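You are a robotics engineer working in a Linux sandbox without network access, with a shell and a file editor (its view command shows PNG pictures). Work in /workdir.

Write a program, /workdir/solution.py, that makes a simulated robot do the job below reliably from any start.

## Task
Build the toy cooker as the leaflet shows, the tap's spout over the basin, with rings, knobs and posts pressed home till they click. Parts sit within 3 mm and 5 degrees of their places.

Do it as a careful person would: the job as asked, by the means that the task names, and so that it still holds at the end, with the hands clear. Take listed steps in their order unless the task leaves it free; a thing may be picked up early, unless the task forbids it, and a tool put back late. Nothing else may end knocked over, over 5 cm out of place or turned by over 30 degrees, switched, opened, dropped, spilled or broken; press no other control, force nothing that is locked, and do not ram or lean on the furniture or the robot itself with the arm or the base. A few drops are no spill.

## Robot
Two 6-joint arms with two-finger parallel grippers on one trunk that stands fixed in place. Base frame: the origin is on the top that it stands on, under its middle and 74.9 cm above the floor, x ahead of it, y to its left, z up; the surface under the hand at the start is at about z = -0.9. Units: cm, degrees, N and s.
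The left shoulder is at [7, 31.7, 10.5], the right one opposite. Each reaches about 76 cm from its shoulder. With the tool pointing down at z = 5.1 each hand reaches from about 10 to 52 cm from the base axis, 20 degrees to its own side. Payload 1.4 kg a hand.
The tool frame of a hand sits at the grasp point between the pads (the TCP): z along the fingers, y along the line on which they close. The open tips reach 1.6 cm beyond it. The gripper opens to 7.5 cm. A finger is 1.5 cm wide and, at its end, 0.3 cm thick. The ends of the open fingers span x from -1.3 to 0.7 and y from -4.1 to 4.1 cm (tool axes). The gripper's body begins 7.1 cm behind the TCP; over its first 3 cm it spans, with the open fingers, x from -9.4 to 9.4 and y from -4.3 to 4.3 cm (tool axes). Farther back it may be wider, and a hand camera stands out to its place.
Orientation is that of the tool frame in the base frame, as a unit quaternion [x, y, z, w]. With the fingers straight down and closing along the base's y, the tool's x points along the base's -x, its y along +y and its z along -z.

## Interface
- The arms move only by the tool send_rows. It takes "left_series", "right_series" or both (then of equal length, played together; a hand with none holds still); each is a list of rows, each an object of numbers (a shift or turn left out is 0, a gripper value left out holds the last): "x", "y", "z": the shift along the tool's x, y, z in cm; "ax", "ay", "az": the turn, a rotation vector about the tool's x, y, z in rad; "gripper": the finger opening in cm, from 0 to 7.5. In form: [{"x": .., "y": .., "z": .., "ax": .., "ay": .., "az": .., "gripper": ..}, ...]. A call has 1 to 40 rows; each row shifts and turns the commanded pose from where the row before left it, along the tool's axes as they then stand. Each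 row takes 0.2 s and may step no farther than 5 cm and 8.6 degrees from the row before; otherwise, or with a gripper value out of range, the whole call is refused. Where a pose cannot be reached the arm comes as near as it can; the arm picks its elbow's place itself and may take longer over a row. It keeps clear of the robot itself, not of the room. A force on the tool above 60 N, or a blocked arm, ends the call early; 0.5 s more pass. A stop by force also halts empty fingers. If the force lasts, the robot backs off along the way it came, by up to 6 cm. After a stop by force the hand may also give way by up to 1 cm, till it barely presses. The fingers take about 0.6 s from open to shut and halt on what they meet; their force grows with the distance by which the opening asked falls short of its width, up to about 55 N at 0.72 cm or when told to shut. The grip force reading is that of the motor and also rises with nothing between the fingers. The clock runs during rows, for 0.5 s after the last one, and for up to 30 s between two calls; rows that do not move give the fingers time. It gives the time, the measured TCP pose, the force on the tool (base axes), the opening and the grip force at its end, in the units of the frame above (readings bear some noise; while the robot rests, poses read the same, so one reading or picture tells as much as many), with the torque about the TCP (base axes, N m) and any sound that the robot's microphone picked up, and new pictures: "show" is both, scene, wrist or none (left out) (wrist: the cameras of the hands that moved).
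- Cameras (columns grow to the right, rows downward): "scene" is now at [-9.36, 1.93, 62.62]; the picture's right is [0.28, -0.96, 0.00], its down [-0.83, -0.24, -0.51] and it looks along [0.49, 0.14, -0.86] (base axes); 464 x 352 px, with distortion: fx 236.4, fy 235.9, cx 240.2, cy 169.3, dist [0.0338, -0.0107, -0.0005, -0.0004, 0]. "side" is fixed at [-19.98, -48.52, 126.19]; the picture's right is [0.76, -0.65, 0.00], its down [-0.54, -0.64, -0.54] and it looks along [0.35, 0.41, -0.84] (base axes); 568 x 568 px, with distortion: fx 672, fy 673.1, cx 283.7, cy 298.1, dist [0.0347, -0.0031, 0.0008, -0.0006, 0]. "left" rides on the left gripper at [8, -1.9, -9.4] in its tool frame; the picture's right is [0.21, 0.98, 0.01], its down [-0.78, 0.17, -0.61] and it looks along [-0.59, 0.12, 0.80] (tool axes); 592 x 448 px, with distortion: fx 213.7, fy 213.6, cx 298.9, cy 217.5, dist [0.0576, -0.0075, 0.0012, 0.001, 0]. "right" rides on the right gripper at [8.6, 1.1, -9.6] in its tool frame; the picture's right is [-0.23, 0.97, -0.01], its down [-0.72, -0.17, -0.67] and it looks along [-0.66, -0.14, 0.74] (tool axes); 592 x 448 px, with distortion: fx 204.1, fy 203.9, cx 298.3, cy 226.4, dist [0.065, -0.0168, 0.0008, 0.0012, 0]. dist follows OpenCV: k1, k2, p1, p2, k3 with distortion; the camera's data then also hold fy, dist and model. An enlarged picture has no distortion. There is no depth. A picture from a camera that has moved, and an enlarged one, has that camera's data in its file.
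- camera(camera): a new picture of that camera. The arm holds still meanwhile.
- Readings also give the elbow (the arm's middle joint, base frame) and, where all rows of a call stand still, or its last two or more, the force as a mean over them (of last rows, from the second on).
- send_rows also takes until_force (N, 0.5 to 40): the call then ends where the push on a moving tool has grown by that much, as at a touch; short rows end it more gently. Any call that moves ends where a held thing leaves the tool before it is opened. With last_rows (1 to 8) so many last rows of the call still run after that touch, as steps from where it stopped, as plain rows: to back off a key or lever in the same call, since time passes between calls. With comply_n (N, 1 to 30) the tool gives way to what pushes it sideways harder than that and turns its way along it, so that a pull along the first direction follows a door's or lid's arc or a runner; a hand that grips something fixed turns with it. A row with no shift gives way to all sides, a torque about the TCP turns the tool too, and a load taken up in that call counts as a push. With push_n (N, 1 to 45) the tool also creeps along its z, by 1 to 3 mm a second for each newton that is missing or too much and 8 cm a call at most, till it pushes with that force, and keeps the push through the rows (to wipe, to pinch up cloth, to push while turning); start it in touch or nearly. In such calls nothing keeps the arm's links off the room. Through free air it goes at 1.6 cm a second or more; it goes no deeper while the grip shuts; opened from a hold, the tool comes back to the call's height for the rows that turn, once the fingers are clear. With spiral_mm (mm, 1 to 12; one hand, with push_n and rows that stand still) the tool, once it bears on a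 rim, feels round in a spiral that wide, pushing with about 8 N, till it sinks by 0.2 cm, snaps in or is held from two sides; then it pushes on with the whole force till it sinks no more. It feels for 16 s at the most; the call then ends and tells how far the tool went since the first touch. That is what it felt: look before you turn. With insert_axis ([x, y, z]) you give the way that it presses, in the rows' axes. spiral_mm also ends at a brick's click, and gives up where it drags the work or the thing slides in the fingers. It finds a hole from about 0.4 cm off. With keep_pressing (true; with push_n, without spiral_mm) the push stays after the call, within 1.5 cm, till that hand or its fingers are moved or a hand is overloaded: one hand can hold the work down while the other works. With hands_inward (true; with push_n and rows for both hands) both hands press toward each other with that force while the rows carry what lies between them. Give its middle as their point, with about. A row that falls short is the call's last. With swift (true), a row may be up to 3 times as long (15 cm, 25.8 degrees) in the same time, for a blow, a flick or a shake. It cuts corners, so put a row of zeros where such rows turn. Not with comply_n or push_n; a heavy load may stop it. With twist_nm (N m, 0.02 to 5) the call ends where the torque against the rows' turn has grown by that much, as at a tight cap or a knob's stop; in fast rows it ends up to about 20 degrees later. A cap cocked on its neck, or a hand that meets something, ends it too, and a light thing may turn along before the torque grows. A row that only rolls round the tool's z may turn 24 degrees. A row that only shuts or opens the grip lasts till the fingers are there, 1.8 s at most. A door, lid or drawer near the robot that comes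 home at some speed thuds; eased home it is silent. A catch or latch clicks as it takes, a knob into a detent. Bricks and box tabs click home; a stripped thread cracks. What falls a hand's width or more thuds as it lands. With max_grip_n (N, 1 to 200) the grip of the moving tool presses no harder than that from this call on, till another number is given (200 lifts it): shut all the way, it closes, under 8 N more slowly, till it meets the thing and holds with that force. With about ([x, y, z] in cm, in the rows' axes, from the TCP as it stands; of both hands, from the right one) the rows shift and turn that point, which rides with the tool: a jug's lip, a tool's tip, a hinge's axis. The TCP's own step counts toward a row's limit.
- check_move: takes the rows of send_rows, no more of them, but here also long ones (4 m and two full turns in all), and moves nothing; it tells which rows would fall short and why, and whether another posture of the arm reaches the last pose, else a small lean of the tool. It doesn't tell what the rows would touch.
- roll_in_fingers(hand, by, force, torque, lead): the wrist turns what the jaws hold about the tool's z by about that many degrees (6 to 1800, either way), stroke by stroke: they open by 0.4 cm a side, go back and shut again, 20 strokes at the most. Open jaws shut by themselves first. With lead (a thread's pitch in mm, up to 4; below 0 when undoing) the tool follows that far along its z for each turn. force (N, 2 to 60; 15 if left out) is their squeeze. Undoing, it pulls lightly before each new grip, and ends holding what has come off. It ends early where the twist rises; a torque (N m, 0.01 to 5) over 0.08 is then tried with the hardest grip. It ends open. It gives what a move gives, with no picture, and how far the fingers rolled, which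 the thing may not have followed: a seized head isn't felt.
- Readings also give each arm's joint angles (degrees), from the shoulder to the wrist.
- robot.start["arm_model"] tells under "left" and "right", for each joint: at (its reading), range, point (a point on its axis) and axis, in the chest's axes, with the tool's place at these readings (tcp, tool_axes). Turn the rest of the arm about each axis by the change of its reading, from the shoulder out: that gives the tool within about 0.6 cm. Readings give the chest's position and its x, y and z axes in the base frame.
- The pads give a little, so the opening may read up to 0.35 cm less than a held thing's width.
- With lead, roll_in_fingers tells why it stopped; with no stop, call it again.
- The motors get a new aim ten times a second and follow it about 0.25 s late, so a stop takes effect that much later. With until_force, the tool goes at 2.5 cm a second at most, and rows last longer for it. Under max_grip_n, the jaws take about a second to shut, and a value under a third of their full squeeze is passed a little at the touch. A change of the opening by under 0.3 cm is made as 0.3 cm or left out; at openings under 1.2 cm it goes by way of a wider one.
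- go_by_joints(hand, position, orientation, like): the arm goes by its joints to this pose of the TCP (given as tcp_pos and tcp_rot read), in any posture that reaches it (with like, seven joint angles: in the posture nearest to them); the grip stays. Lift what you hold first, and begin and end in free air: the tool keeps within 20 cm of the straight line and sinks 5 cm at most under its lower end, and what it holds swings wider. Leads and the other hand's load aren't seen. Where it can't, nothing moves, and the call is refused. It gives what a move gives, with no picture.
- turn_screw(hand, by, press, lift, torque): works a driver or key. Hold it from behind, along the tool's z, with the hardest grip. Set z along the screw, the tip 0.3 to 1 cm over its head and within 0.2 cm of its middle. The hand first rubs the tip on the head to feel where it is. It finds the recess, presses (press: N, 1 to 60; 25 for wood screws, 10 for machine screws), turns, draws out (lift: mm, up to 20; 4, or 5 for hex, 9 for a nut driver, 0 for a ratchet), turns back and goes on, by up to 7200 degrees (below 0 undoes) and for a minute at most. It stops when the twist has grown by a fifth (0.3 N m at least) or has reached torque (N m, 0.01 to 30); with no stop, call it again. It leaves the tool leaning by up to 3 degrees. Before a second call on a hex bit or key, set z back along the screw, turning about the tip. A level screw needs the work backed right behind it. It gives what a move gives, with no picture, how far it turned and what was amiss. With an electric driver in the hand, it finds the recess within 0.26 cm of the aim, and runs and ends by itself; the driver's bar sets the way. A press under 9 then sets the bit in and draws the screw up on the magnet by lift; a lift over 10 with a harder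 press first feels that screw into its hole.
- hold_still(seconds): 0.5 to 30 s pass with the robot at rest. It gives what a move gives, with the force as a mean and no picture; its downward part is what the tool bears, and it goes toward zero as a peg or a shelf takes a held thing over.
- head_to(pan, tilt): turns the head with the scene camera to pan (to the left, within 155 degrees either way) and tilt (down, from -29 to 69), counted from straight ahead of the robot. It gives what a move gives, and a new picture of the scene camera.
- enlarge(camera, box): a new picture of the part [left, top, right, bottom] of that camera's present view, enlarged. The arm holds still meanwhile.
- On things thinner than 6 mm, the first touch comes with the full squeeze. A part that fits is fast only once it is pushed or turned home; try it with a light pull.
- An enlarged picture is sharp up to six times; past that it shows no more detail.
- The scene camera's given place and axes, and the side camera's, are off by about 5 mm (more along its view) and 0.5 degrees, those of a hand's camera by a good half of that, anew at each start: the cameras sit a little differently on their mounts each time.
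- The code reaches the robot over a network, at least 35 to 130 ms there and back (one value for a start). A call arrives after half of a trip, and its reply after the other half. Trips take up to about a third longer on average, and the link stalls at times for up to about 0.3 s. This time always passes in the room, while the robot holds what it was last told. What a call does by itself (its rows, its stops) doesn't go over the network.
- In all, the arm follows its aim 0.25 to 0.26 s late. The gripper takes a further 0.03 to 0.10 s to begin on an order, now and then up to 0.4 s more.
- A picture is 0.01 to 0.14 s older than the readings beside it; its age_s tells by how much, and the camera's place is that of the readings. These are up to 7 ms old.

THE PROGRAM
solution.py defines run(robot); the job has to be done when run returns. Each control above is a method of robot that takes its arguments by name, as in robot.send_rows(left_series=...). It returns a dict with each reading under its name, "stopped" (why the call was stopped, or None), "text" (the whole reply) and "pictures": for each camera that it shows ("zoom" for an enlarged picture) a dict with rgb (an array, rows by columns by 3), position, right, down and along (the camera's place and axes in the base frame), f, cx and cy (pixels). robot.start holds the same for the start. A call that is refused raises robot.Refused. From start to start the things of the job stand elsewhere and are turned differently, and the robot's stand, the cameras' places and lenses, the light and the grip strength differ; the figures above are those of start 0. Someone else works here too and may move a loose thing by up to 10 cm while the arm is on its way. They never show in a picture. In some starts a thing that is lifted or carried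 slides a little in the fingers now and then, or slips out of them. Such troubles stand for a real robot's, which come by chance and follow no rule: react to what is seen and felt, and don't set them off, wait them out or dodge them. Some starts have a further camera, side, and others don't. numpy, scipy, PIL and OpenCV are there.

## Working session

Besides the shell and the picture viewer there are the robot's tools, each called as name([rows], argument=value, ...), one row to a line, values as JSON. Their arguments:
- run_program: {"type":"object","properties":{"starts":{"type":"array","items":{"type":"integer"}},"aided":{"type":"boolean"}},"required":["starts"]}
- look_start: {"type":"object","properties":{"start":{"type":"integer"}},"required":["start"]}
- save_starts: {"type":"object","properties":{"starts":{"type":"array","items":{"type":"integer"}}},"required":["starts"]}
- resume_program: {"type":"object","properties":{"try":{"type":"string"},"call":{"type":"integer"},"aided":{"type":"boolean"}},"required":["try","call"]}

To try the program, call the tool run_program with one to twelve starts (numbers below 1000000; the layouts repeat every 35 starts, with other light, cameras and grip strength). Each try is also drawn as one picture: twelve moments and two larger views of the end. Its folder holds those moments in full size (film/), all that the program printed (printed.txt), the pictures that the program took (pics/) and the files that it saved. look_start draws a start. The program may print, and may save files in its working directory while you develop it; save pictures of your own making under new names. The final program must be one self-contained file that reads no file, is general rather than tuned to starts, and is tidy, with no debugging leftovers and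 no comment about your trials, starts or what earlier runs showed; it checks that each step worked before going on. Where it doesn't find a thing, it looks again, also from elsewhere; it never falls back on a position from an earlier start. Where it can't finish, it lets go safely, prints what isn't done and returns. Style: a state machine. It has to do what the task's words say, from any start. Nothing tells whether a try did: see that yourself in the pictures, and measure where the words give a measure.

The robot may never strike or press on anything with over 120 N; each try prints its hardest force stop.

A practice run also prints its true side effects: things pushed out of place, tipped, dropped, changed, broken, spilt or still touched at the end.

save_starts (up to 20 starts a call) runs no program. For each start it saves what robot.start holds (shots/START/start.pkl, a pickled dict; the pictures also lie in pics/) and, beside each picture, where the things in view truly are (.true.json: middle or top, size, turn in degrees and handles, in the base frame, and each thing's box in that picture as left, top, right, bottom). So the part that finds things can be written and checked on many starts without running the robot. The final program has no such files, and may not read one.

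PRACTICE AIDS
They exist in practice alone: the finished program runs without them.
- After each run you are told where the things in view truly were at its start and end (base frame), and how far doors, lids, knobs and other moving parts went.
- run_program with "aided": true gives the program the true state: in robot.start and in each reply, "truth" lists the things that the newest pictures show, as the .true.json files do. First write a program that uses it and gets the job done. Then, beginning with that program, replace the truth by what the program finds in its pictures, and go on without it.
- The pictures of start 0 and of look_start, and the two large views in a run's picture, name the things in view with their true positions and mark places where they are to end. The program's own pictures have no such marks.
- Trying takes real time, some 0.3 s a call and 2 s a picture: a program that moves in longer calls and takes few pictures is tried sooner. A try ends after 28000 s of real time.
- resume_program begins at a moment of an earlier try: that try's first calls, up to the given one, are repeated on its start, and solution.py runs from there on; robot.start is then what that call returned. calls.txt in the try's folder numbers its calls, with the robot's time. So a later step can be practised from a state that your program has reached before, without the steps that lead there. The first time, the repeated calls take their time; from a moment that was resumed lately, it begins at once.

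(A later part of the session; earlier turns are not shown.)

View /workdir/v/a.png

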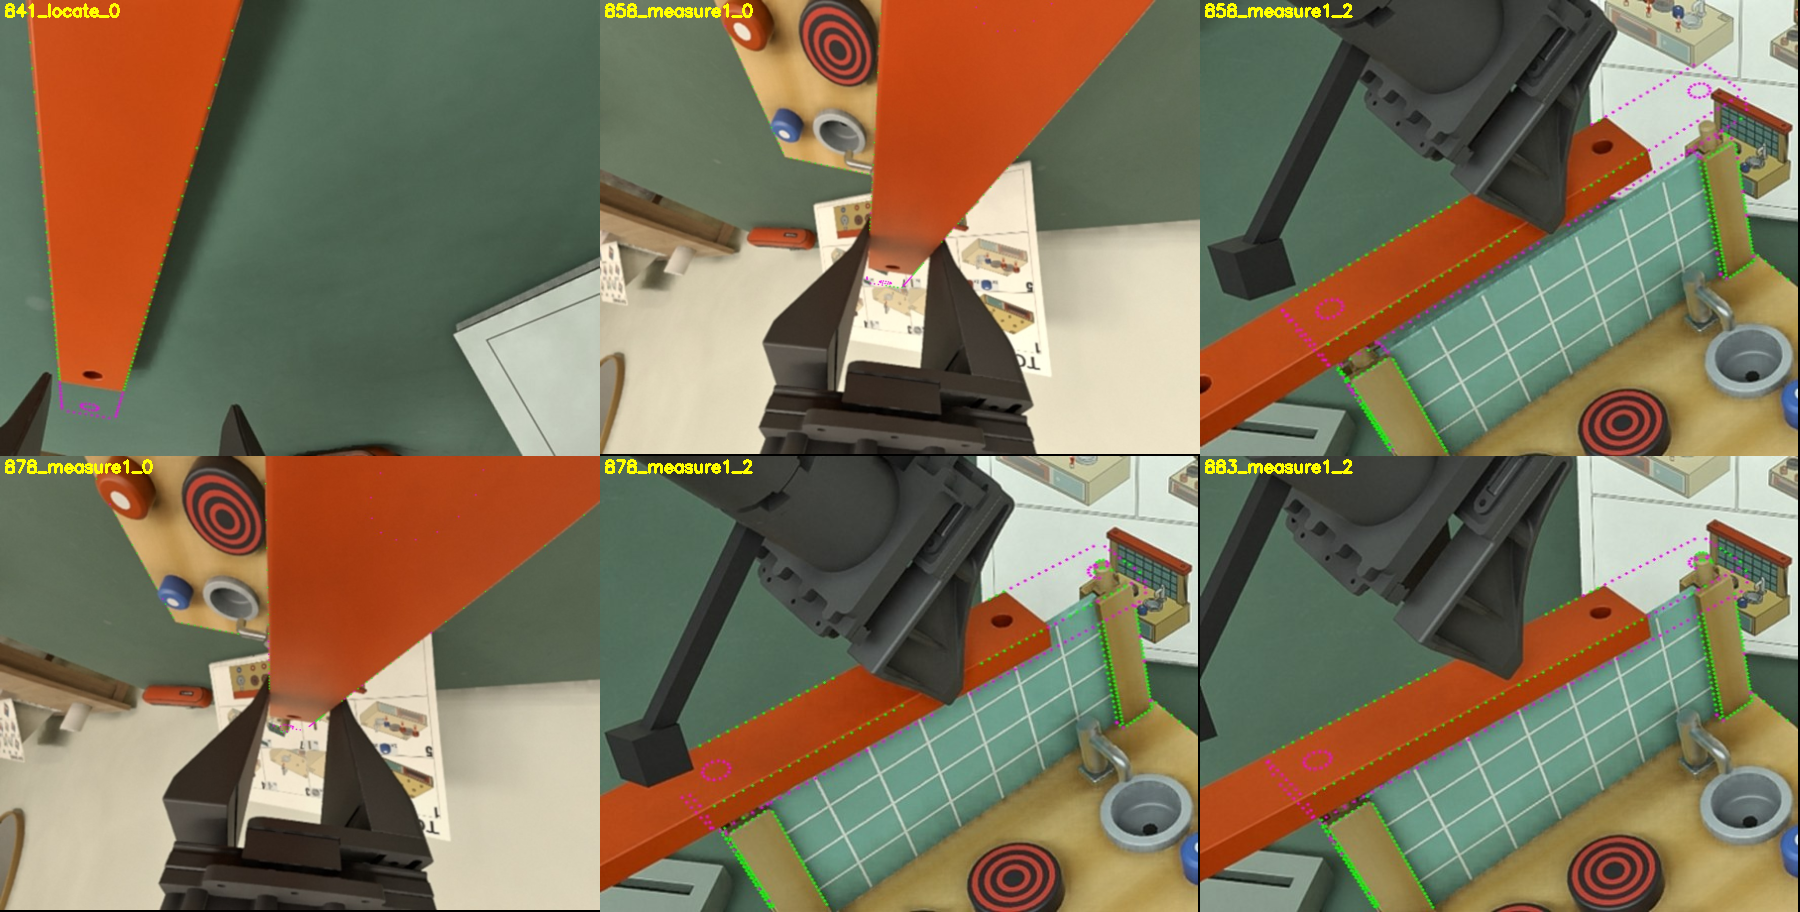

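```bash
cd /workdir && ls && wc -l src/*.py
```

```text
an4.py
an4b.py
an4c.py
build.py
cal1.pkl
cal2.pkl
cal4.pkl
calib1.py
calib2.py
calib3.py
calib4.py
calib5.py
col.py
dev.py
e1.py
e2.py
e3.py
ed.py
exp1.py
exp2.py
exp3.py
exp4.py
exp5.py
fd.py
io_.py
kin.py
lib.py
lint.py
mc
mm
mont.py
nt
pa.py
pics
py
reach.py
rp.py
runs
shots
solution.py
src
src_014
src_015
src_016
src_018
start0
stiff.py
t1.py
t2.py
t3.py
t4.py
t5.py
tdiag.py
tdiag2.py
tf.py
tj.py
tmp
tmv.py
tplan.py
tr.py
treg.py
tself.py
tsnd.py
tsurv0.py
ttap.py
ttap2.py
ttap3.py
v
vis0.py
x1.py
x2.py
x3.py
x4.py
xl.py
   203 src/a_base.py
   318 src/b_parts.py
   296 src/c_vision.py
   317 src/d_arm.py
   429 src/e_plan.py
   292 src/f_survey.py
   276 src/g_hands.py
   278 src/z_job.py
  2409 total
```

```bash
cd /workdir && cat src/a_base.py src/b_parts.py
```

```text
"""Builds the toy cooker of the leaflet with two arms, guided by the head and hand cameras.

Lengths are in cm and angles in radians; a pose is a 4 x 4 matrix in the base frame.
"""
import itertools
import re
from collections import Counter, namedtuple
from enum import Enum

import cv2
import numpy as np
from scipy import ndimage
from scipy.optimize import least_squares
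from scipy.spatial import ConvexHull
from scipy.spatial.distance import cdist
from scipy.spatial.transform import Rotation

DEG = np.pi / 180
X, Y, Z = 0, 1, 2
RANDOM = np.random.default_rng(0)


class Trouble(Exception):
    """A step did not work out; the state machine decides how to go on."""


# ---------------------------------------------------------------- poses

def twist(v):
    """The poses that shift by v[..., :3] and turn by the rotation vectors v[..., 3:]."""
    v = np.asarray(v, float)
    out = np.zeros(v.shape[:-1] + (4, 4))
    out[..., :3, :3] = Rotation.from_rotvec(v[..., 3:].reshape(-1, 3)).as_matrix().reshape(v.shape[:-1] + (3, 3))
    out[..., :3, 3], out[..., 3, 3] = v[..., :3], 1
    return out


def untwist(pose):
    turns = Rotation.from_matrix(pose[..., :3, :3].reshape(-1, 3, 3)).as_rotvec()
    return np.concatenate([pose[..., :3, 3], turns.reshape(pose.shape[:-2] + (3,))], -1)


def shift(x=0.0, y=0.0, z=0.0):
    out = np.tile(np.eye(4), np.broadcast(x, y, z).shape + (1, 1))
    out[..., 0, 3], out[..., 1, 3], out[..., 2, 3] = x, y, z
    return out


def turn(axis, angle):
    i, j = (axis + 1) % 3, (axis + 2) % 3
    out = np.tile(np.eye(4), np.shape(angle) + (1, 1))
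    out[..., i, i] = out[..., j, j] = np.cos(angle)
    out[..., j, i] = np.sin(angle)
    out[..., i, j] = -out[..., j, i]
    return out


def inverse(pose):
    out = np.array(pose)
    out[..., :3, :3] = np.swapaxes(pose[..., :3, :3], -1, -2)
    out[..., :3, 3:] = -out[..., :3, :3] @ pose[..., :3, 3:]
    return out


def spin(pose, vectors):
    return vectors @ np.swapaxes(pose[..., :3, :3], -1, -2)


def carry(pose, points):
    return spin(pose, points) + pose[..., None, :3, 3]


def length(v):
    return np.sqrt(np.einsum("...i,...i", v, v))


def unit(v):
    return v / (length(v)[..., None] + 1e-12)


def heading(pose):
    return np.arctan2(pose[..., 1, 0], pose[..., 0, 0])


def gap(a, b):
    """The distance and the angle between two poses."""
    v = untwist(inverse(a) @ b)
    return length(v[..., :3]), length(v[..., 3:])


def blend(a, b, shares):
    """The poses at these shares of the straight way from a to b."""
    return a @ twist(np.multiply.outer(shares, untwist(inverse(a) @ b)))


def ramp(value, low, high):
    return np.clip((value - low) / (high - low), 0, 1)


def grid(*axes):
    return np.array(list(itertools.product(*axes)), float)


CUBE = grid((-1, 1), (-1, 1), (-1, 1))


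# ---------------------------------------------------------------- the robot's build

ARM_BASES = {"left": (6.0, 30.0, 10.5), "right": (6.0, -30.0, 10.5)}
SHOULDER_OUT, UPPER_ARM, FOREARM, WRIST_LINK = 2.0, 26.4, (24.5, 6.0), 7.4
WRIST_TO_TOOL = turn(Y, np.pi / 2) @ shift(4.4, 0, 16.63)
JOINT_AXES = (Z, Y, Y, Y, Z, X)
JOINT_LOW = np.array([-148, -88, 2, -88, -88, -118]) * DEG
JOINT_HIGH = np.array([148, 118, 175, 88, 88, 118]) * DEG
STIFFNESS = np.array([80.0, 80.0, 80.0, 10.0, 10.0, 10.0])        # N m per radian
SAG = np.array([0.0, 0.04, 0.08, 0.3, 0.9, 0.0]) * DEG            # bending that the readings miss, per N m
BACKLASH = np.array([0.1, 0.0, 0.0, 0.0, 0.02, 0.04]) * DEG
STOWED = np.array([0, -45, 110, -25, 0, 0]) * DEG
FINGER_TIP, WIDEST = 1.6, 7.5
POINTING_DOWN = turn(Y, np.pi)
NECK, NECK_TO_EYE = (-16.0, 0.0, 69.4), shift(9.37, 0, 2.51) @ turn(Y, np.pi / 2) @ turn(Z, -np.pi / 2)


def links(base, q):
    """The frames of the six joints, and that of the tool, at the joint angles q[..., 6]."""
    steps = (base, shift(SHOULDER_OUT), shift(z=UPPER_ARM) @ turn(Y, -np.pi / 2),
             shift(FOREARM[0], 0, FOREARM[1]), shift(WRIST_LINK), np.eye(4))
    frames = [np.eye(4)]
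    for i, (step, axis) in enumerate(zip(steps, JOINT_AXES)):
        frames.append(frames[-1] @ step @ turn(axis, q[..., i]))
    return frames[1:] + [frames[-1] @ WRIST_TO_TOOL]


def tool_at(base, q):
    return links(base, q)[-1]


def joints_for(base, tool):
    """The joint angles for tool poses; nan where the arm is too short."""
    wrist = inverse(base) @ tool @ inverse(WRIST_TO_TOOL)
    place = wrist[..., :3, 3]
    swing = np.arctan2(place[..., 1], place[..., 0])
    axes = turn(Z, -swing) @ wrist
    pitch = np.arctan2(-axes[..., 2, 0], axes[..., 0, 0])
    out = np.hypot(place[..., 0], place[..., 1]) - SHOULDER_OUT - WRIST_LINK * np.cos(pitch)
    up = place[..., 2] + WRIST_LINK * np.sin(pitch)
    forearm = np.hypot(*FOREARM)
    cosine = (out ** 2 + up ** 2 - UPPER_ARM ** 2 - forearm ** 2) / (2 * UPPER_ARM * forearm)
    bend = np.arccos(np.where(abs(cosine) <= 1, cosine, np.nan))
    shoulder = np.arctan2(out, up) - np.arctan2(forearm * np.sin(bend), UPPER_ARM + forearm * cosine)
    elbow = bend + np.arctan2(FOREARM[1], FOREARM[0])
    nod = (pitch - shoulder - elbow + 1.5 * np.pi) % (2 * np.pi) - np.pi
    return np.stack([swing, shoulder, elbow, nod, np.arcsin(np.clip(axes[..., 1, 0], -1, 1)),
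                     np.arctan2(-axes[..., 1, 2], axes[..., 1, 1])], -1)


def joint_torques(frames, point, force):
    """What a force (N) at a point does about each joint (N m)."""
    return np.stack([(np.cross(point - f[..., :3, 3], force) * f[..., :3, axis]).sum(-1) / 100
                     for f, axis in zip(frames, JOINT_AXES)], -1)


def own_weight(q):
    """The torques of the arm's weight about its joints."""
    frames, total = links(np.eye(4), q), 0
    for link, middle, weight in ((1, (0, 0, 13.2), 11.8), (2, (12.2, 0, 3), 9.8), (3, (3.5, 0, 0), 8.3),
                                 (5, (7, 0, 0), 8.8)):
        point = carry(frames[link], np.array([middle], float))[..., 0, :]
        total = total + joint_torques(frames, point, (0, 0, -weight)) * (np.arange(6) <= link)
    return total


def hand_balls(camera):
    """Balls (x, y, z, radius, jaw) in the tool frame that cover the shut gripper and its camera."""
    balls = []
    for z, back, thick in ((1.45, -0.8, 0.3), (0.8, -1.4, 0.56), (0, -2.2, 0.85), (-1.1, -3.2, 1.25),
                           (-2.4, -4.4, 1.7), (-3.9, -5.9, 2.2), (-5.9, -9.7, 2.5)):
        r = thick / 2
        for x in np.linspace(0.7 - r, back + r, 2 + int(-back / 2.5)):
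            balls += [(x, jaw * r, z, r, jaw) for jaw in (-1, 1)]
    balls += [(x, y, -7.9, 1.7, 0) for x in (-8.4, -5.7, -3, -0.4) for y in (-3.3, -1.1, 1.1, 3.3)]
    balls += [(-4.4, 0, z, 3.6, 0) for z in (-11, -15)]
    balls += [(camera[0] + 0.6, camera[1], camera[2] - 1.0, 1.9, 0)]
    balls += [(x, camera[1] * x / 8, -11.7, 1.3, 0) for x in (0.5, 3, 5.5)]
    return np.array(balls)


def hand_hulls(opening):
    """The corners of convex bodies in the tool frame that cover the fingers and their rail, with a little to spare."""
    finger = np.array([(1, -0.15, 1.9), (1, 0.5, 1.9), (-1.3, -0.15, 1.9), (-1.3, 0.5, 1.9), (1, -0.15, -7),
                       (1, 2.9, -7), (1, 2.9, -4.5), (-9.6, -0.15, -7), (-9.6, 2.9, -7), (-9.6, -0.15, -5.5)])
    return [(finger + (0, opening / 2, 0)) * (1, jaw, 1) for jaw in (-1, 1)] + [(-4.3, 0, -8) + CUBE * (5.3, 4.7, 2)]


LINK_BALLS = {3: np.array([(7.4, 0, 0, 4.3), (7.4, 0, 6, 4.5)]),
              2: np.array([(x, 0, 6, 4.3) for x in (24.5, 18, 12, 6, 0)]),
              1: np.array([(0, 0, z, 5.0) for z in (26.4, 21, 15, 9)])}
ROBOT_BOXES = ([((6, y, 0), (4.5, 10.5, 2.2)) for y in (-30, 30)] + [((6, y, 7), (5, 5, 7)) for y in (-30, 30)]
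               + [((0, 0, 0), (5, 5, 3.5)), ((0, 0, 5), (3, 3, 5)), ((-12, 0, 62), (8, 9, 8))]
               + [((-0.38 * (z - 8), 0, z), (3.5, 2.5, 5)) for z in (14, 24, 34, 44, 52)])
GUARDED_BOXES = [((6, y, 0), half) for y in (-30, 30) for half in ((0.6, 7.4, 4.1), (2.3, 1.5, 12.1))]
GUARD_ROOM = 4.2                                        # the robot stops a hand that comes this near to those boxes
MAST_BALLS = np.array([(-0.38 * (z - 8), 0, z, 2.6) for z in range(8, 50, 2)])


# ---------------------------------------------------------------- the parts

CHAMFER, CLICK_FORCE = 0.15, 48                         # the hardest push for a click, in N
BLOCK = dict(long=27.0, wide=17.0, high=6.5, body=6.1, basin=2.44, tap=1.2, post_long=2.46, post_wide=1.86)
BASIN = dict(high=2.6, rim=2.8, inner=2.15, body=2.39, sunk=1.8, foot=0.28)
TAP = dict(tenon=1.14, sunk=1.6, collar=1.7, neck=0.72, column=0.66, high=4.8, arm=3.99, out=3.3, pipe=0.43,
           nozzle=2.62, bend=0.62)
RING = dict(high=1.5, radius=2.7, first=0.645, pitch=0.342, fillet=0.07)
KNOB = dict(high=2.0, radius=1.4, dot=0.5, fillet=0.46)
POST = dict(long=2.4, wide=1.8, shoulder=12.7, high=14.3, pin=0.5, groove=0.665, sunk=2.2)
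BOARD = dict(long=22.1, thick=0.6, high=10.4, bevel=0.07)
PLANK = dict(long=27.0, wide=4.0, high=1.6, hole=0.62)
REST = dict(long=25.0, wide=9.0, high=2.2, floor=0.6, post_x=8.5, post_y=-2.2, board_y=2.4, play=0.24)
LEAFLET = dict(long=42.0, deep=19.3, high=26.5)

# The leaflet's steps in their order: the kind of part, and its place from the middle of the block's top.
STEPS = (("basin", (7.0, -0.6, -BASIN["sunk"])),
         ("tap", (7.0, 4.0, 0)),
         ("ring", (-8.8, 0.3, 0)), ("ring", (-2.0, 0.3, 0)),
         ("red knob", (-8.8, -6.0, 0)), ("red knob", (-2.0, -6.0, 0)), ("blue knob", (7.0, -6.0, 0)),
         ("post", (-11.8, 6.9, -POST["sunk"])), ("post", (11.8, 6.9, -POST["sunk"])),
         ("board", (0, 6.9, 0)),
         ("plank", (0, 6.9, POST["shoulder"] - POST["sunk"])))


class Kind:
    """What all parts of one kind share: the outline that cameras see, the bulk, and the ways to hold them.

    The methods take the lengths of the nominal toy and store them multiplied by its scale.
    """

    def __init__(self, name, colour, scale, folds=1, entry=0.0, drop=0.0, clicks=False, squeeze=200):
        self.name, self.colour, self.scale, self.clicks = name, colour, scale, clicks
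        self.entry = entry * scale                      # how far the part goes in from the first touch
        self.drop = drop * scale                        # how far above its seat it may be let go
        self.squeeze = squeeze                          # the hardest grip that it gets, in N
        self.round = folds > 4
        self.contrast = 0.7 if colour == "metal" else 1  # a part that mirrors the table shows less of its outline
        self.twins = turn(Z, np.arange(folds) * 2 * np.pi / folds)
        self.marks, self.tubes, self.boxes, self.solids = [], [], [], []
        self.grasps, self.settles, self.widths, self.costs, self.lies = [], [], [], [], []
        self.skirt = np.zeros((0, 3))                   # points beside a large thing that do not have its colour

    def line(self, a, b, count):
        a, b = np.array(a) * self.scale, np.array(b) * self.scale
        self.marks += [(a + (b - a) * (i + 1) / (count + 1), unit(b - a)) for i in range(count)]

    def rectangle(self, x, y, z, long, wide, step):
        for k in (-0.5, 0.5):
            self.line((x - long / 2, y + k * wide, z), (x + long / 2, y + k * wide, z), int(long / step))
            self.line((x + k * long, y - wide / 2, z), (x + k * long, y + wide / 2, z), int(wide / step))

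    def circle(self, x, y, z, radius, count):
        for a in np.arange(count) * 2 * np.pi / count:
            c, s = np.cos(a), np.sin(a)
            self.marks.append((np.array([x + radius * c, y + radius * s, z]) * self.scale, np.array([-s, c, 0])))

    def tube(self, a, b, radius, count):
        self.tubes.append((np.array(a) * self.scale, np.array(b) * self.scale, radius * self.scale, count))

    def bulk(self, x, y, low, high, long, wide, sides=4):
        """An upright prism, with that many sides, that hides things and must not be run into."""
        middle, half = np.array([[x, y, (low + high) / 2], [long / 2, wide / 2, (high - low) / 2]]) * self.scale
        self.boxes.append((middle, half))
        self.solids.append(prism(middle, half, sides))

    def cuboid(self, low, high, long, wide, step):
        self.bulk(0, 0, low, high, long, wide)
        for z in (low, high):
            self.rectangle(0, 0, z, long, wide, step)
        for x, y in grid((-long / 2, long / 2), (-wide / 2, wide / 2)):
            self.line((x, y, low), (x, y, high), int((high - low) / step))

    def cylinder(self, low, high, radius, count):
        self.bulk(0, 0, low, high, 2 * radius, 2 * radius, 12)
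        self.tube((0, 0, low), (0, 0, high), radius, count)

    def grasp(self, point, swing, tilt, beyond, width, cost, lie=np.eye(4), skew=None):
        """A grasp from above whose fingertips reach that far beyond the point, tilted about the closing line.

        The hand may also come askew by that turn either way; the pads then set the part square as they close.
        """
        skews = [np.eye(4)] if skew is None else [np.eye(4), skew, inverse(skew)]
        self.settles += [len(self.grasps)] * len(skews)
        for askew, more in zip(skews, (0, 2.5, 2.5)):
            self.grasps.append(shift(*np.array(point) * self.scale) @ inverse(lie) @ turn(Z, swing * DEG) @ askew
                               @ turn(Y, -tilt * DEG) @ POINTING_DOWN @ shift(z=beyond - FINGER_TIP))
            self.widths.append(width * self.scale)
            self.costs.append(cost + more)

    def finish(self, *lies):
        """Takes the turns in which the part can lie on a table, the usual one first."""
        self.points, self.directions = (np.array(v) for v in zip(*self.marks))
        self.grasps, self.widths, self.costs = np.array(self.grasps), np.array(self.widths), np.array(self.costs)
        self.corners = np.vstack([middle + half * CUBE for middle, half in self.boxes])
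        self.middle = (self.corners.min(0) + self.corners.max(0)) / 2
        self.radius = length(self.corners - self.middle).max()
        for lie in lies:
            lowest = carry(lie, self.outline(self.middle + 99 * lie[0, :3])[0] - self.middle)[:, 2].min()
            self.lies.append(shift(z=-lowest) @ lie @ shift(*-self.middle))
        balls = []
        for middle, half in self.boxes:
            r = np.clip(half.min(), 0.6, 1.4)
            spans = [np.linspace(-h, h, int(np.ceil(h / r * 0.8)) + 1) for h in np.maximum(half - 0.8 * r, 0)]
            balls += [(*(middle + p), r) for p in grid(*spans)]
        self.balls = np.array(balls)
        low, high = self.corners.min(0), self.corners.max(0)
        cloud = low + (high - low) * (np.arange(1500)[:, None] * (0.8192, 0.6710, 0.5497) % 1)
        self.skin = cloud[hidden(cloud, cloud + 1e-3, self.solids, 0.08)][:60]      # points that lie within the part
        return self

    def outline(self, eye):
        """The points and directions of the edges, with the flanks of round bodies as seen from that point."""
        points, directions = [self.points], [self.directions]
        for a, b, radius, count in self.tubes:
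            axis = unit(b - a)
            toward = eye - a - axis * ((eye - a) @ axis)
            near = radius / max(length(toward), radius)
            along = a + np.outer(np.arange(1, count + 1) / (count + 1), b - a) + radius * near * unit(toward)
            aside = radius * np.sqrt(1 - near ** 2) * np.cross(axis, unit(toward))
            points += [along + aside, along - aside]
            directions.append(np.tile(axis, (2 * count, 1)))
        return np.vstack(points), np.vstack(directions)

    def nearest_twin(self, pose, to):
        """Of the poses in which the part looks the same as in this one, the nearest to another."""
        if self.round:
            between = inverse(pose) @ to
            return pose @ turn(Z, np.arctan2(between[1, 0] - between[0, 1], between[0, 0] + between[1, 1]))
        twins = pose @ self.twins
        return twins[gap(twins, to)[1].argmin()]


def prism(middle, half, sides=4):
    """The planes (normal and offset, negative inside) of an upright prism."""
    angles = np.arange(sides) * 2 * np.pi / sides
    normals = np.vstack([np.c_[np.cos(angles), np.sin(angles), 0 * angles], [[0, 0, 1], [0, 0, -1]]])
    reach = length(normals * half) * np.where(normals[:, 2] == 0, 1 if sides == 4 else np.cos(np.pi / sides), 1)
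    return np.c_[normals, -reach - normals @ middle]


UPRIGHT, ON_ITS_SIDE, UPSIDE_DOWN = np.eye(4), turn(Y, np.pi / 2), turn(Y, np.pi)


def make_block(scale):
    d, kind = BLOCK, Kind("block", "wood", scale)
    kind.cuboid(-d["body"], 0, d["long"], d["wide"], 0.8)
    kind.circle(0, 0, -d["high"], 1, 4)                 # where its feet meet the table
    for name, (x, y, _) in STEPS:
        if name == "basin":
            kind.circle(x, y, 0, d["basin"], 32)
        elif name == "tap":
            kind.rectangle(x, y, 0, d["tap"], d["tap"], 0.29)
        elif name == "post":
            kind.rectangle(x, y, 0, d["post_long"], d["post_wide"], 0.35)
        elif name == "ring" or "knob" in name:
            radius, high = (0.7, 0.95) if name == "ring" else (0.5, 1.25)
            kind.circle(x, y, high, radius - CHAMFER, 8)
            kind.tube((x, y, 0), (x, y, high - CHAMFER), radius, 3)
            kind.bulk(x, y, 0, high - CHAMFER, 2 * radius, 2 * radius, 8)
    x, y, _ = STEPS[0][1]
    for toward, wall, cost in ((0, d["long"] / 2 - x, 0), (-90, d["wide"] / 2 + y, 1.5)):
        width = wall - 0.8 * d["basin"]                 # one finger in the basin's hole, the other outside
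        for swing, tilt in grid((toward + 90, toward - 90), (0, 12, 24, 36, -12)):
            tips = np.array([x, y, -1.5]) + carry(turn(Z, toward * DEG), np.array([[wall - width / 2, 0, 0]]))[0]
            tips += (0.022 * tilt - 0.6) * turn(Z, swing * DEG)[:3, 0]
            kind.grasp(tips, swing, tilt, 0, width, cost + (tilt / 25) ** 2)
    return kind.finish(UPRIGHT)


def add_round_grasps(kind, low, high, radius):
    for tilt in (0, 8, 16, 24, 32, 40, 46, -10, -20, -30, -36):
        tip = low + (0.3 + 0.7 * abs(np.sin(tilt * DEG))) / kind.scale
        kind.grasp((0, 0, tip), 0, tilt, 0, 2 * radius, (tilt / 25) ** 2)
    for tilt in (55, 70, 90, 110, 125, 135, 150, 180, -45, -55, -70, -90, -110, -125, -135, -150):
        kind.grasp((0, 0, high / 2), 0, tilt, 0.4, 2 * radius, 4)


def make_basin(scale):
    d, kind = BASIN, Kind("basin", "grey", scale, 24, BASIN["sunk"], 0.4, squeeze=20)
    kind.cylinder(d["foot"], d["sunk"], d["body"], 4)
    kind.tube((0, 0, d["sunk"]), (0, 0, d["high"]), d["rim"], 3)
    kind.bulk(0, 0, d["sunk"], d["high"] - 0.05, 2 * d["rim"], 2 * d["rim"], 12)
    kind.circle(0, 0, 0, d["body"] - d["foot"], 12)
    for z, radius in ((d["foot"], d["body"]), (d["sunk"], d["rim"]), (d["high"] - 0.04, d["rim"] - 0.04),
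                      (d["high"], d["inner"])):
        kind.circle(0, 0, z, radius, 36)
    add_round_grasps(kind, d["sunk"] - 0.3, d["high"], d["rim"])
    return kind.finish(UPRIGHT, UPSIDE_DOWN)


def make_ring(scale):
    d, kind = RING, Kind("ring", "striped", scale, 24, 0.95, clicks=True)
    kind.cylinder(0, d["high"] - d["fillet"], d["radius"], 3)
    kind.circle(0, 0, 0, d["radius"], 32)
    kind.circle(0, 0, d["high"] - d["fillet"], d["radius"] - d["fillet"], 32)
    for i in range(6):
        kind.circle(0, 0, d["high"], d["first"] + i * d["pitch"], 8 + 3 * i)
    add_round_grasps(kind, 0, d["high"], d["radius"])
    return kind.finish(UPRIGHT, UPSIDE_DOWN)


def make_knob(scale, colour):
    d, kind = KNOB, Kind(colour + " knob", colour, scale, 24, 1.25, clicks=True)
    kind.cylinder(0, d["high"] - d["fillet"], d["radius"], 5)
    kind.bulk(0, 0, d["high"] - d["fillet"], d["high"], *[2 * (d["radius"] - d["fillet"])] * 2, 8)
    kind.circle(0, 0, 0, d["radius"], 28)
    kind.circle(0, 0, d["high"] - 0.3 * d["fillet"], d["radius"] - 0.3 * d["fillet"], 24)
    kind.circle(0, 0, d["high"], d["dot"], 16)
    add_round_grasps(kind, 0.1, d["high"], d["radius"])
    return kind.finish(UPRIGHT, ON_ITS_SIDE, UPSIDE_DOWN)


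def make_tap(scale):
    """The origin lies under the collar, and the spout points along -y."""
    d, kind = TAP, Kind("tap", "metal", scale, 1, TAP["sunk"], 0.7)
    kind.cuboid(CHAMFER - d["sunk"], 0, d["tenon"], d["tenon"], 0.2)
    kind.rectangle(0, 0, -d["sunk"], *[d["tenon"] - 2 * CHAMFER] * 2, 0.2)
    kind.cuboid(0, d["neck"], d["collar"], d["collar"], 0.35)
    kind.cylinder(d["neck"], d["high"], d["column"], 14)
    kind.circle(0, 0, d["high"], d["column"] - 0.05, 14)
    bend = [(0, d["bend"] * (1 - np.sin(a)) - d["out"], d["arm"] - d["bend"] * (1 - np.cos(a)))
            for a in np.arange(0, 91, 30) * DEG]
    pipe = [(0, -d["column"], d["arm"]), *bend, (0, -d["out"], d["nozzle"])]
    for a, b, count in zip(pipe, pipe[1:], (8, 1, 1, 1, 3)):
        kind.tube(a, b, d["pipe"], count)
    kind.circle(0, -d["out"], d["nozzle"], d["pipe"], 8)
    kind.bulk(0, -d["out"] / 2, d["arm"] - 0.3, d["arm"] + 0.3, 0.55, d["out"] - 0.3)
    kind.bulk(0, -d["out"], d["nozzle"], d["arm"] - 0.3, 2 * d["pipe"], 2 * d["pipe"], 8)
    span, sides = d["column"] + d["out"] + d["pipe"], (turn(Y, 93 * DEG), turn(Y, -93 * DEG))
    for lie, flip in itertools.product(sides, (0, 180)):
        downhill = lie[2, 0] * (1 if flip else -1)

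        def add(point, swing, tilt, width, cost, skew=None):
            beyond = (0.75 * scale - 0.25 - 0.7 * abs(np.sin(tilt * DEG))) / np.cos(tilt * DEG)
            kind.grasp(point, swing + flip, tilt, beyond, width, cost, lie, skew)

        for tilt in (0, 15, -15) + ((28, 36, 41, 45, 48, -28) if downhill < 0 else (-22, -27, -31, -33, -35, 30, 42)):
            add((0, d["column"] - span / 2, 3.1 if tilt < -20 else 2.8), 0, tilt, span, 1.0)
        for tilt in (0, 20, 38, -20):
            add((0, 0, -0.7), 0, tilt, 0.6 * d["tenon"] + 0.4 * d["collar"], 2.0, turn(Z, 20 * DEG))
            add((0, 0, 1.8), 0, tilt, 2 * d["column"], 2.0, turn(Z, 20 * DEG))
            add((0, 0.2 - d["out"], 3.55), 90, tilt, d["arm"] + d["pipe"] - d["nozzle"], 2.5, turn(Z, 20 * DEG))
    for swing, tilt in grid((90, -90), (0, 12, 24, 36, 46, 52, 58, 75, 93, 110, -12, -24, -36, -45, -60, -93, -110)):
        kind.grasp((0, 0, 3.2), swing, tilt, 0.8 if abs(tilt) < 50 else 0.3, 2 * d["column"], min((tilt / 30) ** 2, 3))
    return kind.finish(*sides, turn(X, 52 * DEG), turn(X, -93 * DEG))


def make_post(scale):
    d, kind = POST, Kind("post", "wood", scale, 2, POST["sunk"], clicks=True)
    kind.cuboid(CHAMFER, d["shoulder"], d["long"], d["wide"], 0.35)
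    kind.rectangle(0, 0, 0, d["long"] - 2 * CHAMFER, d["wide"] - 2 * CHAMFER, 0.5)
    for x, y in grid((-d["long"] / 2, d["long"] / 2), (-d["groove"] / 2, d["groove"] / 2)):
        kind.line((x, y, d["sunk"]), (x, y, d["shoulder"]), 20)
        kind.line((x, y, d["sunk"]), (x, 0, d["sunk"]), 3)
    kind.cylinder(d["shoulder"], d["high"] - CHAMFER, d["pin"], 3)
    kind.circle(0, 0, d["high"], d["pin"] - CHAMFER, 10)
    for swing, tilt, z in grid((0, 90), (0, 10, 20, 30, 40, 48, 56, 66, 74, 82, -20, -35, -45), (11.3, 9.3, 7)):
        kind.grasp((0, 0, z), swing, tilt, 1.3 if abs(tilt) < 42 else 0.4, d["long"] if swing else d["wide"],
                   (tilt / 35) ** 2 + swing / 120 + (0.4 if z > 11 else 0))
    return kind.finish(turn(X, np.pi / 2), ON_ITS_SIDE)


def make_board(scale):
    d, kind = BOARD, Kind("board", "teal", scale, 2, POST["shoulder"] - POST["sunk"], 1.5)
    kind.cuboid(0, d["high"] - d["bevel"] / 2, d["long"] - d["bevel"], d["thick"] - d["bevel"], 0.55)
    for x, tilt, deep in grid(np.arange(-4, 5) * 2.4, (20, 27, 34, 41, 48, 55, 62, -25, -35, -45), (1.0, 2.0, 3.0)):
        kind.grasp((x, 0, d["high"] - deep), 0, tilt, 1.2, d["thick"], (tilt / 45) ** 2 + (x / 6) ** 2 + 0.6 / deep,
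                   skew=turn(X, 3.5 * DEG) if abs(x) < 5 and 30 < tilt < 50 else None)
    return kind.finish(turn(X, np.pi / 2))


def make_plank(scale):
    d, kind = PLANK, Kind("plank", "red", scale, 2, POST["high"] - POST["shoulder"])
    kind.cuboid(0, d["high"], d["long"], d["wide"], 0.5)
    for name, (x, _, _) in STEPS:
        if name == "post":
            kind.circle(x, 0, d["high"], d["hole"], 14)
    for x, tilt in grid((-7, -3.5, 0, 3.5), (0, 10, 17, 24, 31, 38, 45, -15, -25, -34)):
        tip, cost = (0.3 + 0.7 * abs(np.sin(tilt * DEG))) / scale, (tilt / 30) ** 2 + (x / 4) ** 2
        kind.grasp((x, 0, tip), 0, tilt, 0, d["wide"], cost)
        kind.grasp((x, 0, tip + 0.4), 0, tilt, 0, d["wide"], cost + 1, skew=turn(X, 7 * DEG))
    return kind.finish(UPRIGHT)


def make_rest(scale):
    d, kind = REST, Kind("rest", "grey", scale)
    kind.cuboid(0, d["high"], d["long"], d["wide"], 0.7)
    kind.rectangle(0, d["post_y"], d["high"], 1.25, 1.25, 0.3)
    for x in -d["post_x"], d["post_x"]:
        kind.rectangle(x, d["post_y"], d["high"], POST["long"] + d["play"], POST["wide"] + d["play"], 0.33)
    return kind.finish(UPRIGHT)


def make_leaflet(scale):
    """A card folded to a roof whose ridge runs along x; the printed side faces -y."""
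    d, kind = LEAFLET, Kind("leaflet", "grey", scale)
    for x, z in grid((-0.5, 0.5), (0, 1)):
        foot, ridge = (x * d["long"], -d["deep"] / 2, 0), (x * d["long"], 0, d["high"])
        kind.line(foot, ridge, 12)
        kind.line((0, *(ridge if z else foot)[1:]), ridge if z else foot, 16)
    for low in np.arange(8) / 8:
        kind.bulk(0, 0, low * d["high"], (low + 1 / 8) * d["high"], d["long"], (1 - low) * d["deep"])
    kind.finish(UPRIGHT)
    face = scale * np.array([[d["long"], 0, 0], [0, d["deep"] / 2, d["high"]], [0, -d["deep"] / 2, 0]])
    kind.skin = grid(np.linspace(-0.46, 0.46, 10), (0.04, 0.15, 0.3, 0.5), [1]) @ face
    kind.skirt = np.vstack([grid(np.linspace(-0.5, 0.5, 10), [-0.07], [1]),
                            grid((-0.55, 0.55), (0.03, 0.15, 0.3), [1])]) @ face
    kind.solids = []
    return kind


def make_kinds(scale):
    kinds = [make(scale) for make in (make_block, make_rest, make_basin, make_tap, make_ring, make_post,
                                      make_board, make_plank)]
    return {kind.name: kind for kind in kinds + [make_knob(scale, "red"), make_knob(scale, "blue")]}
```

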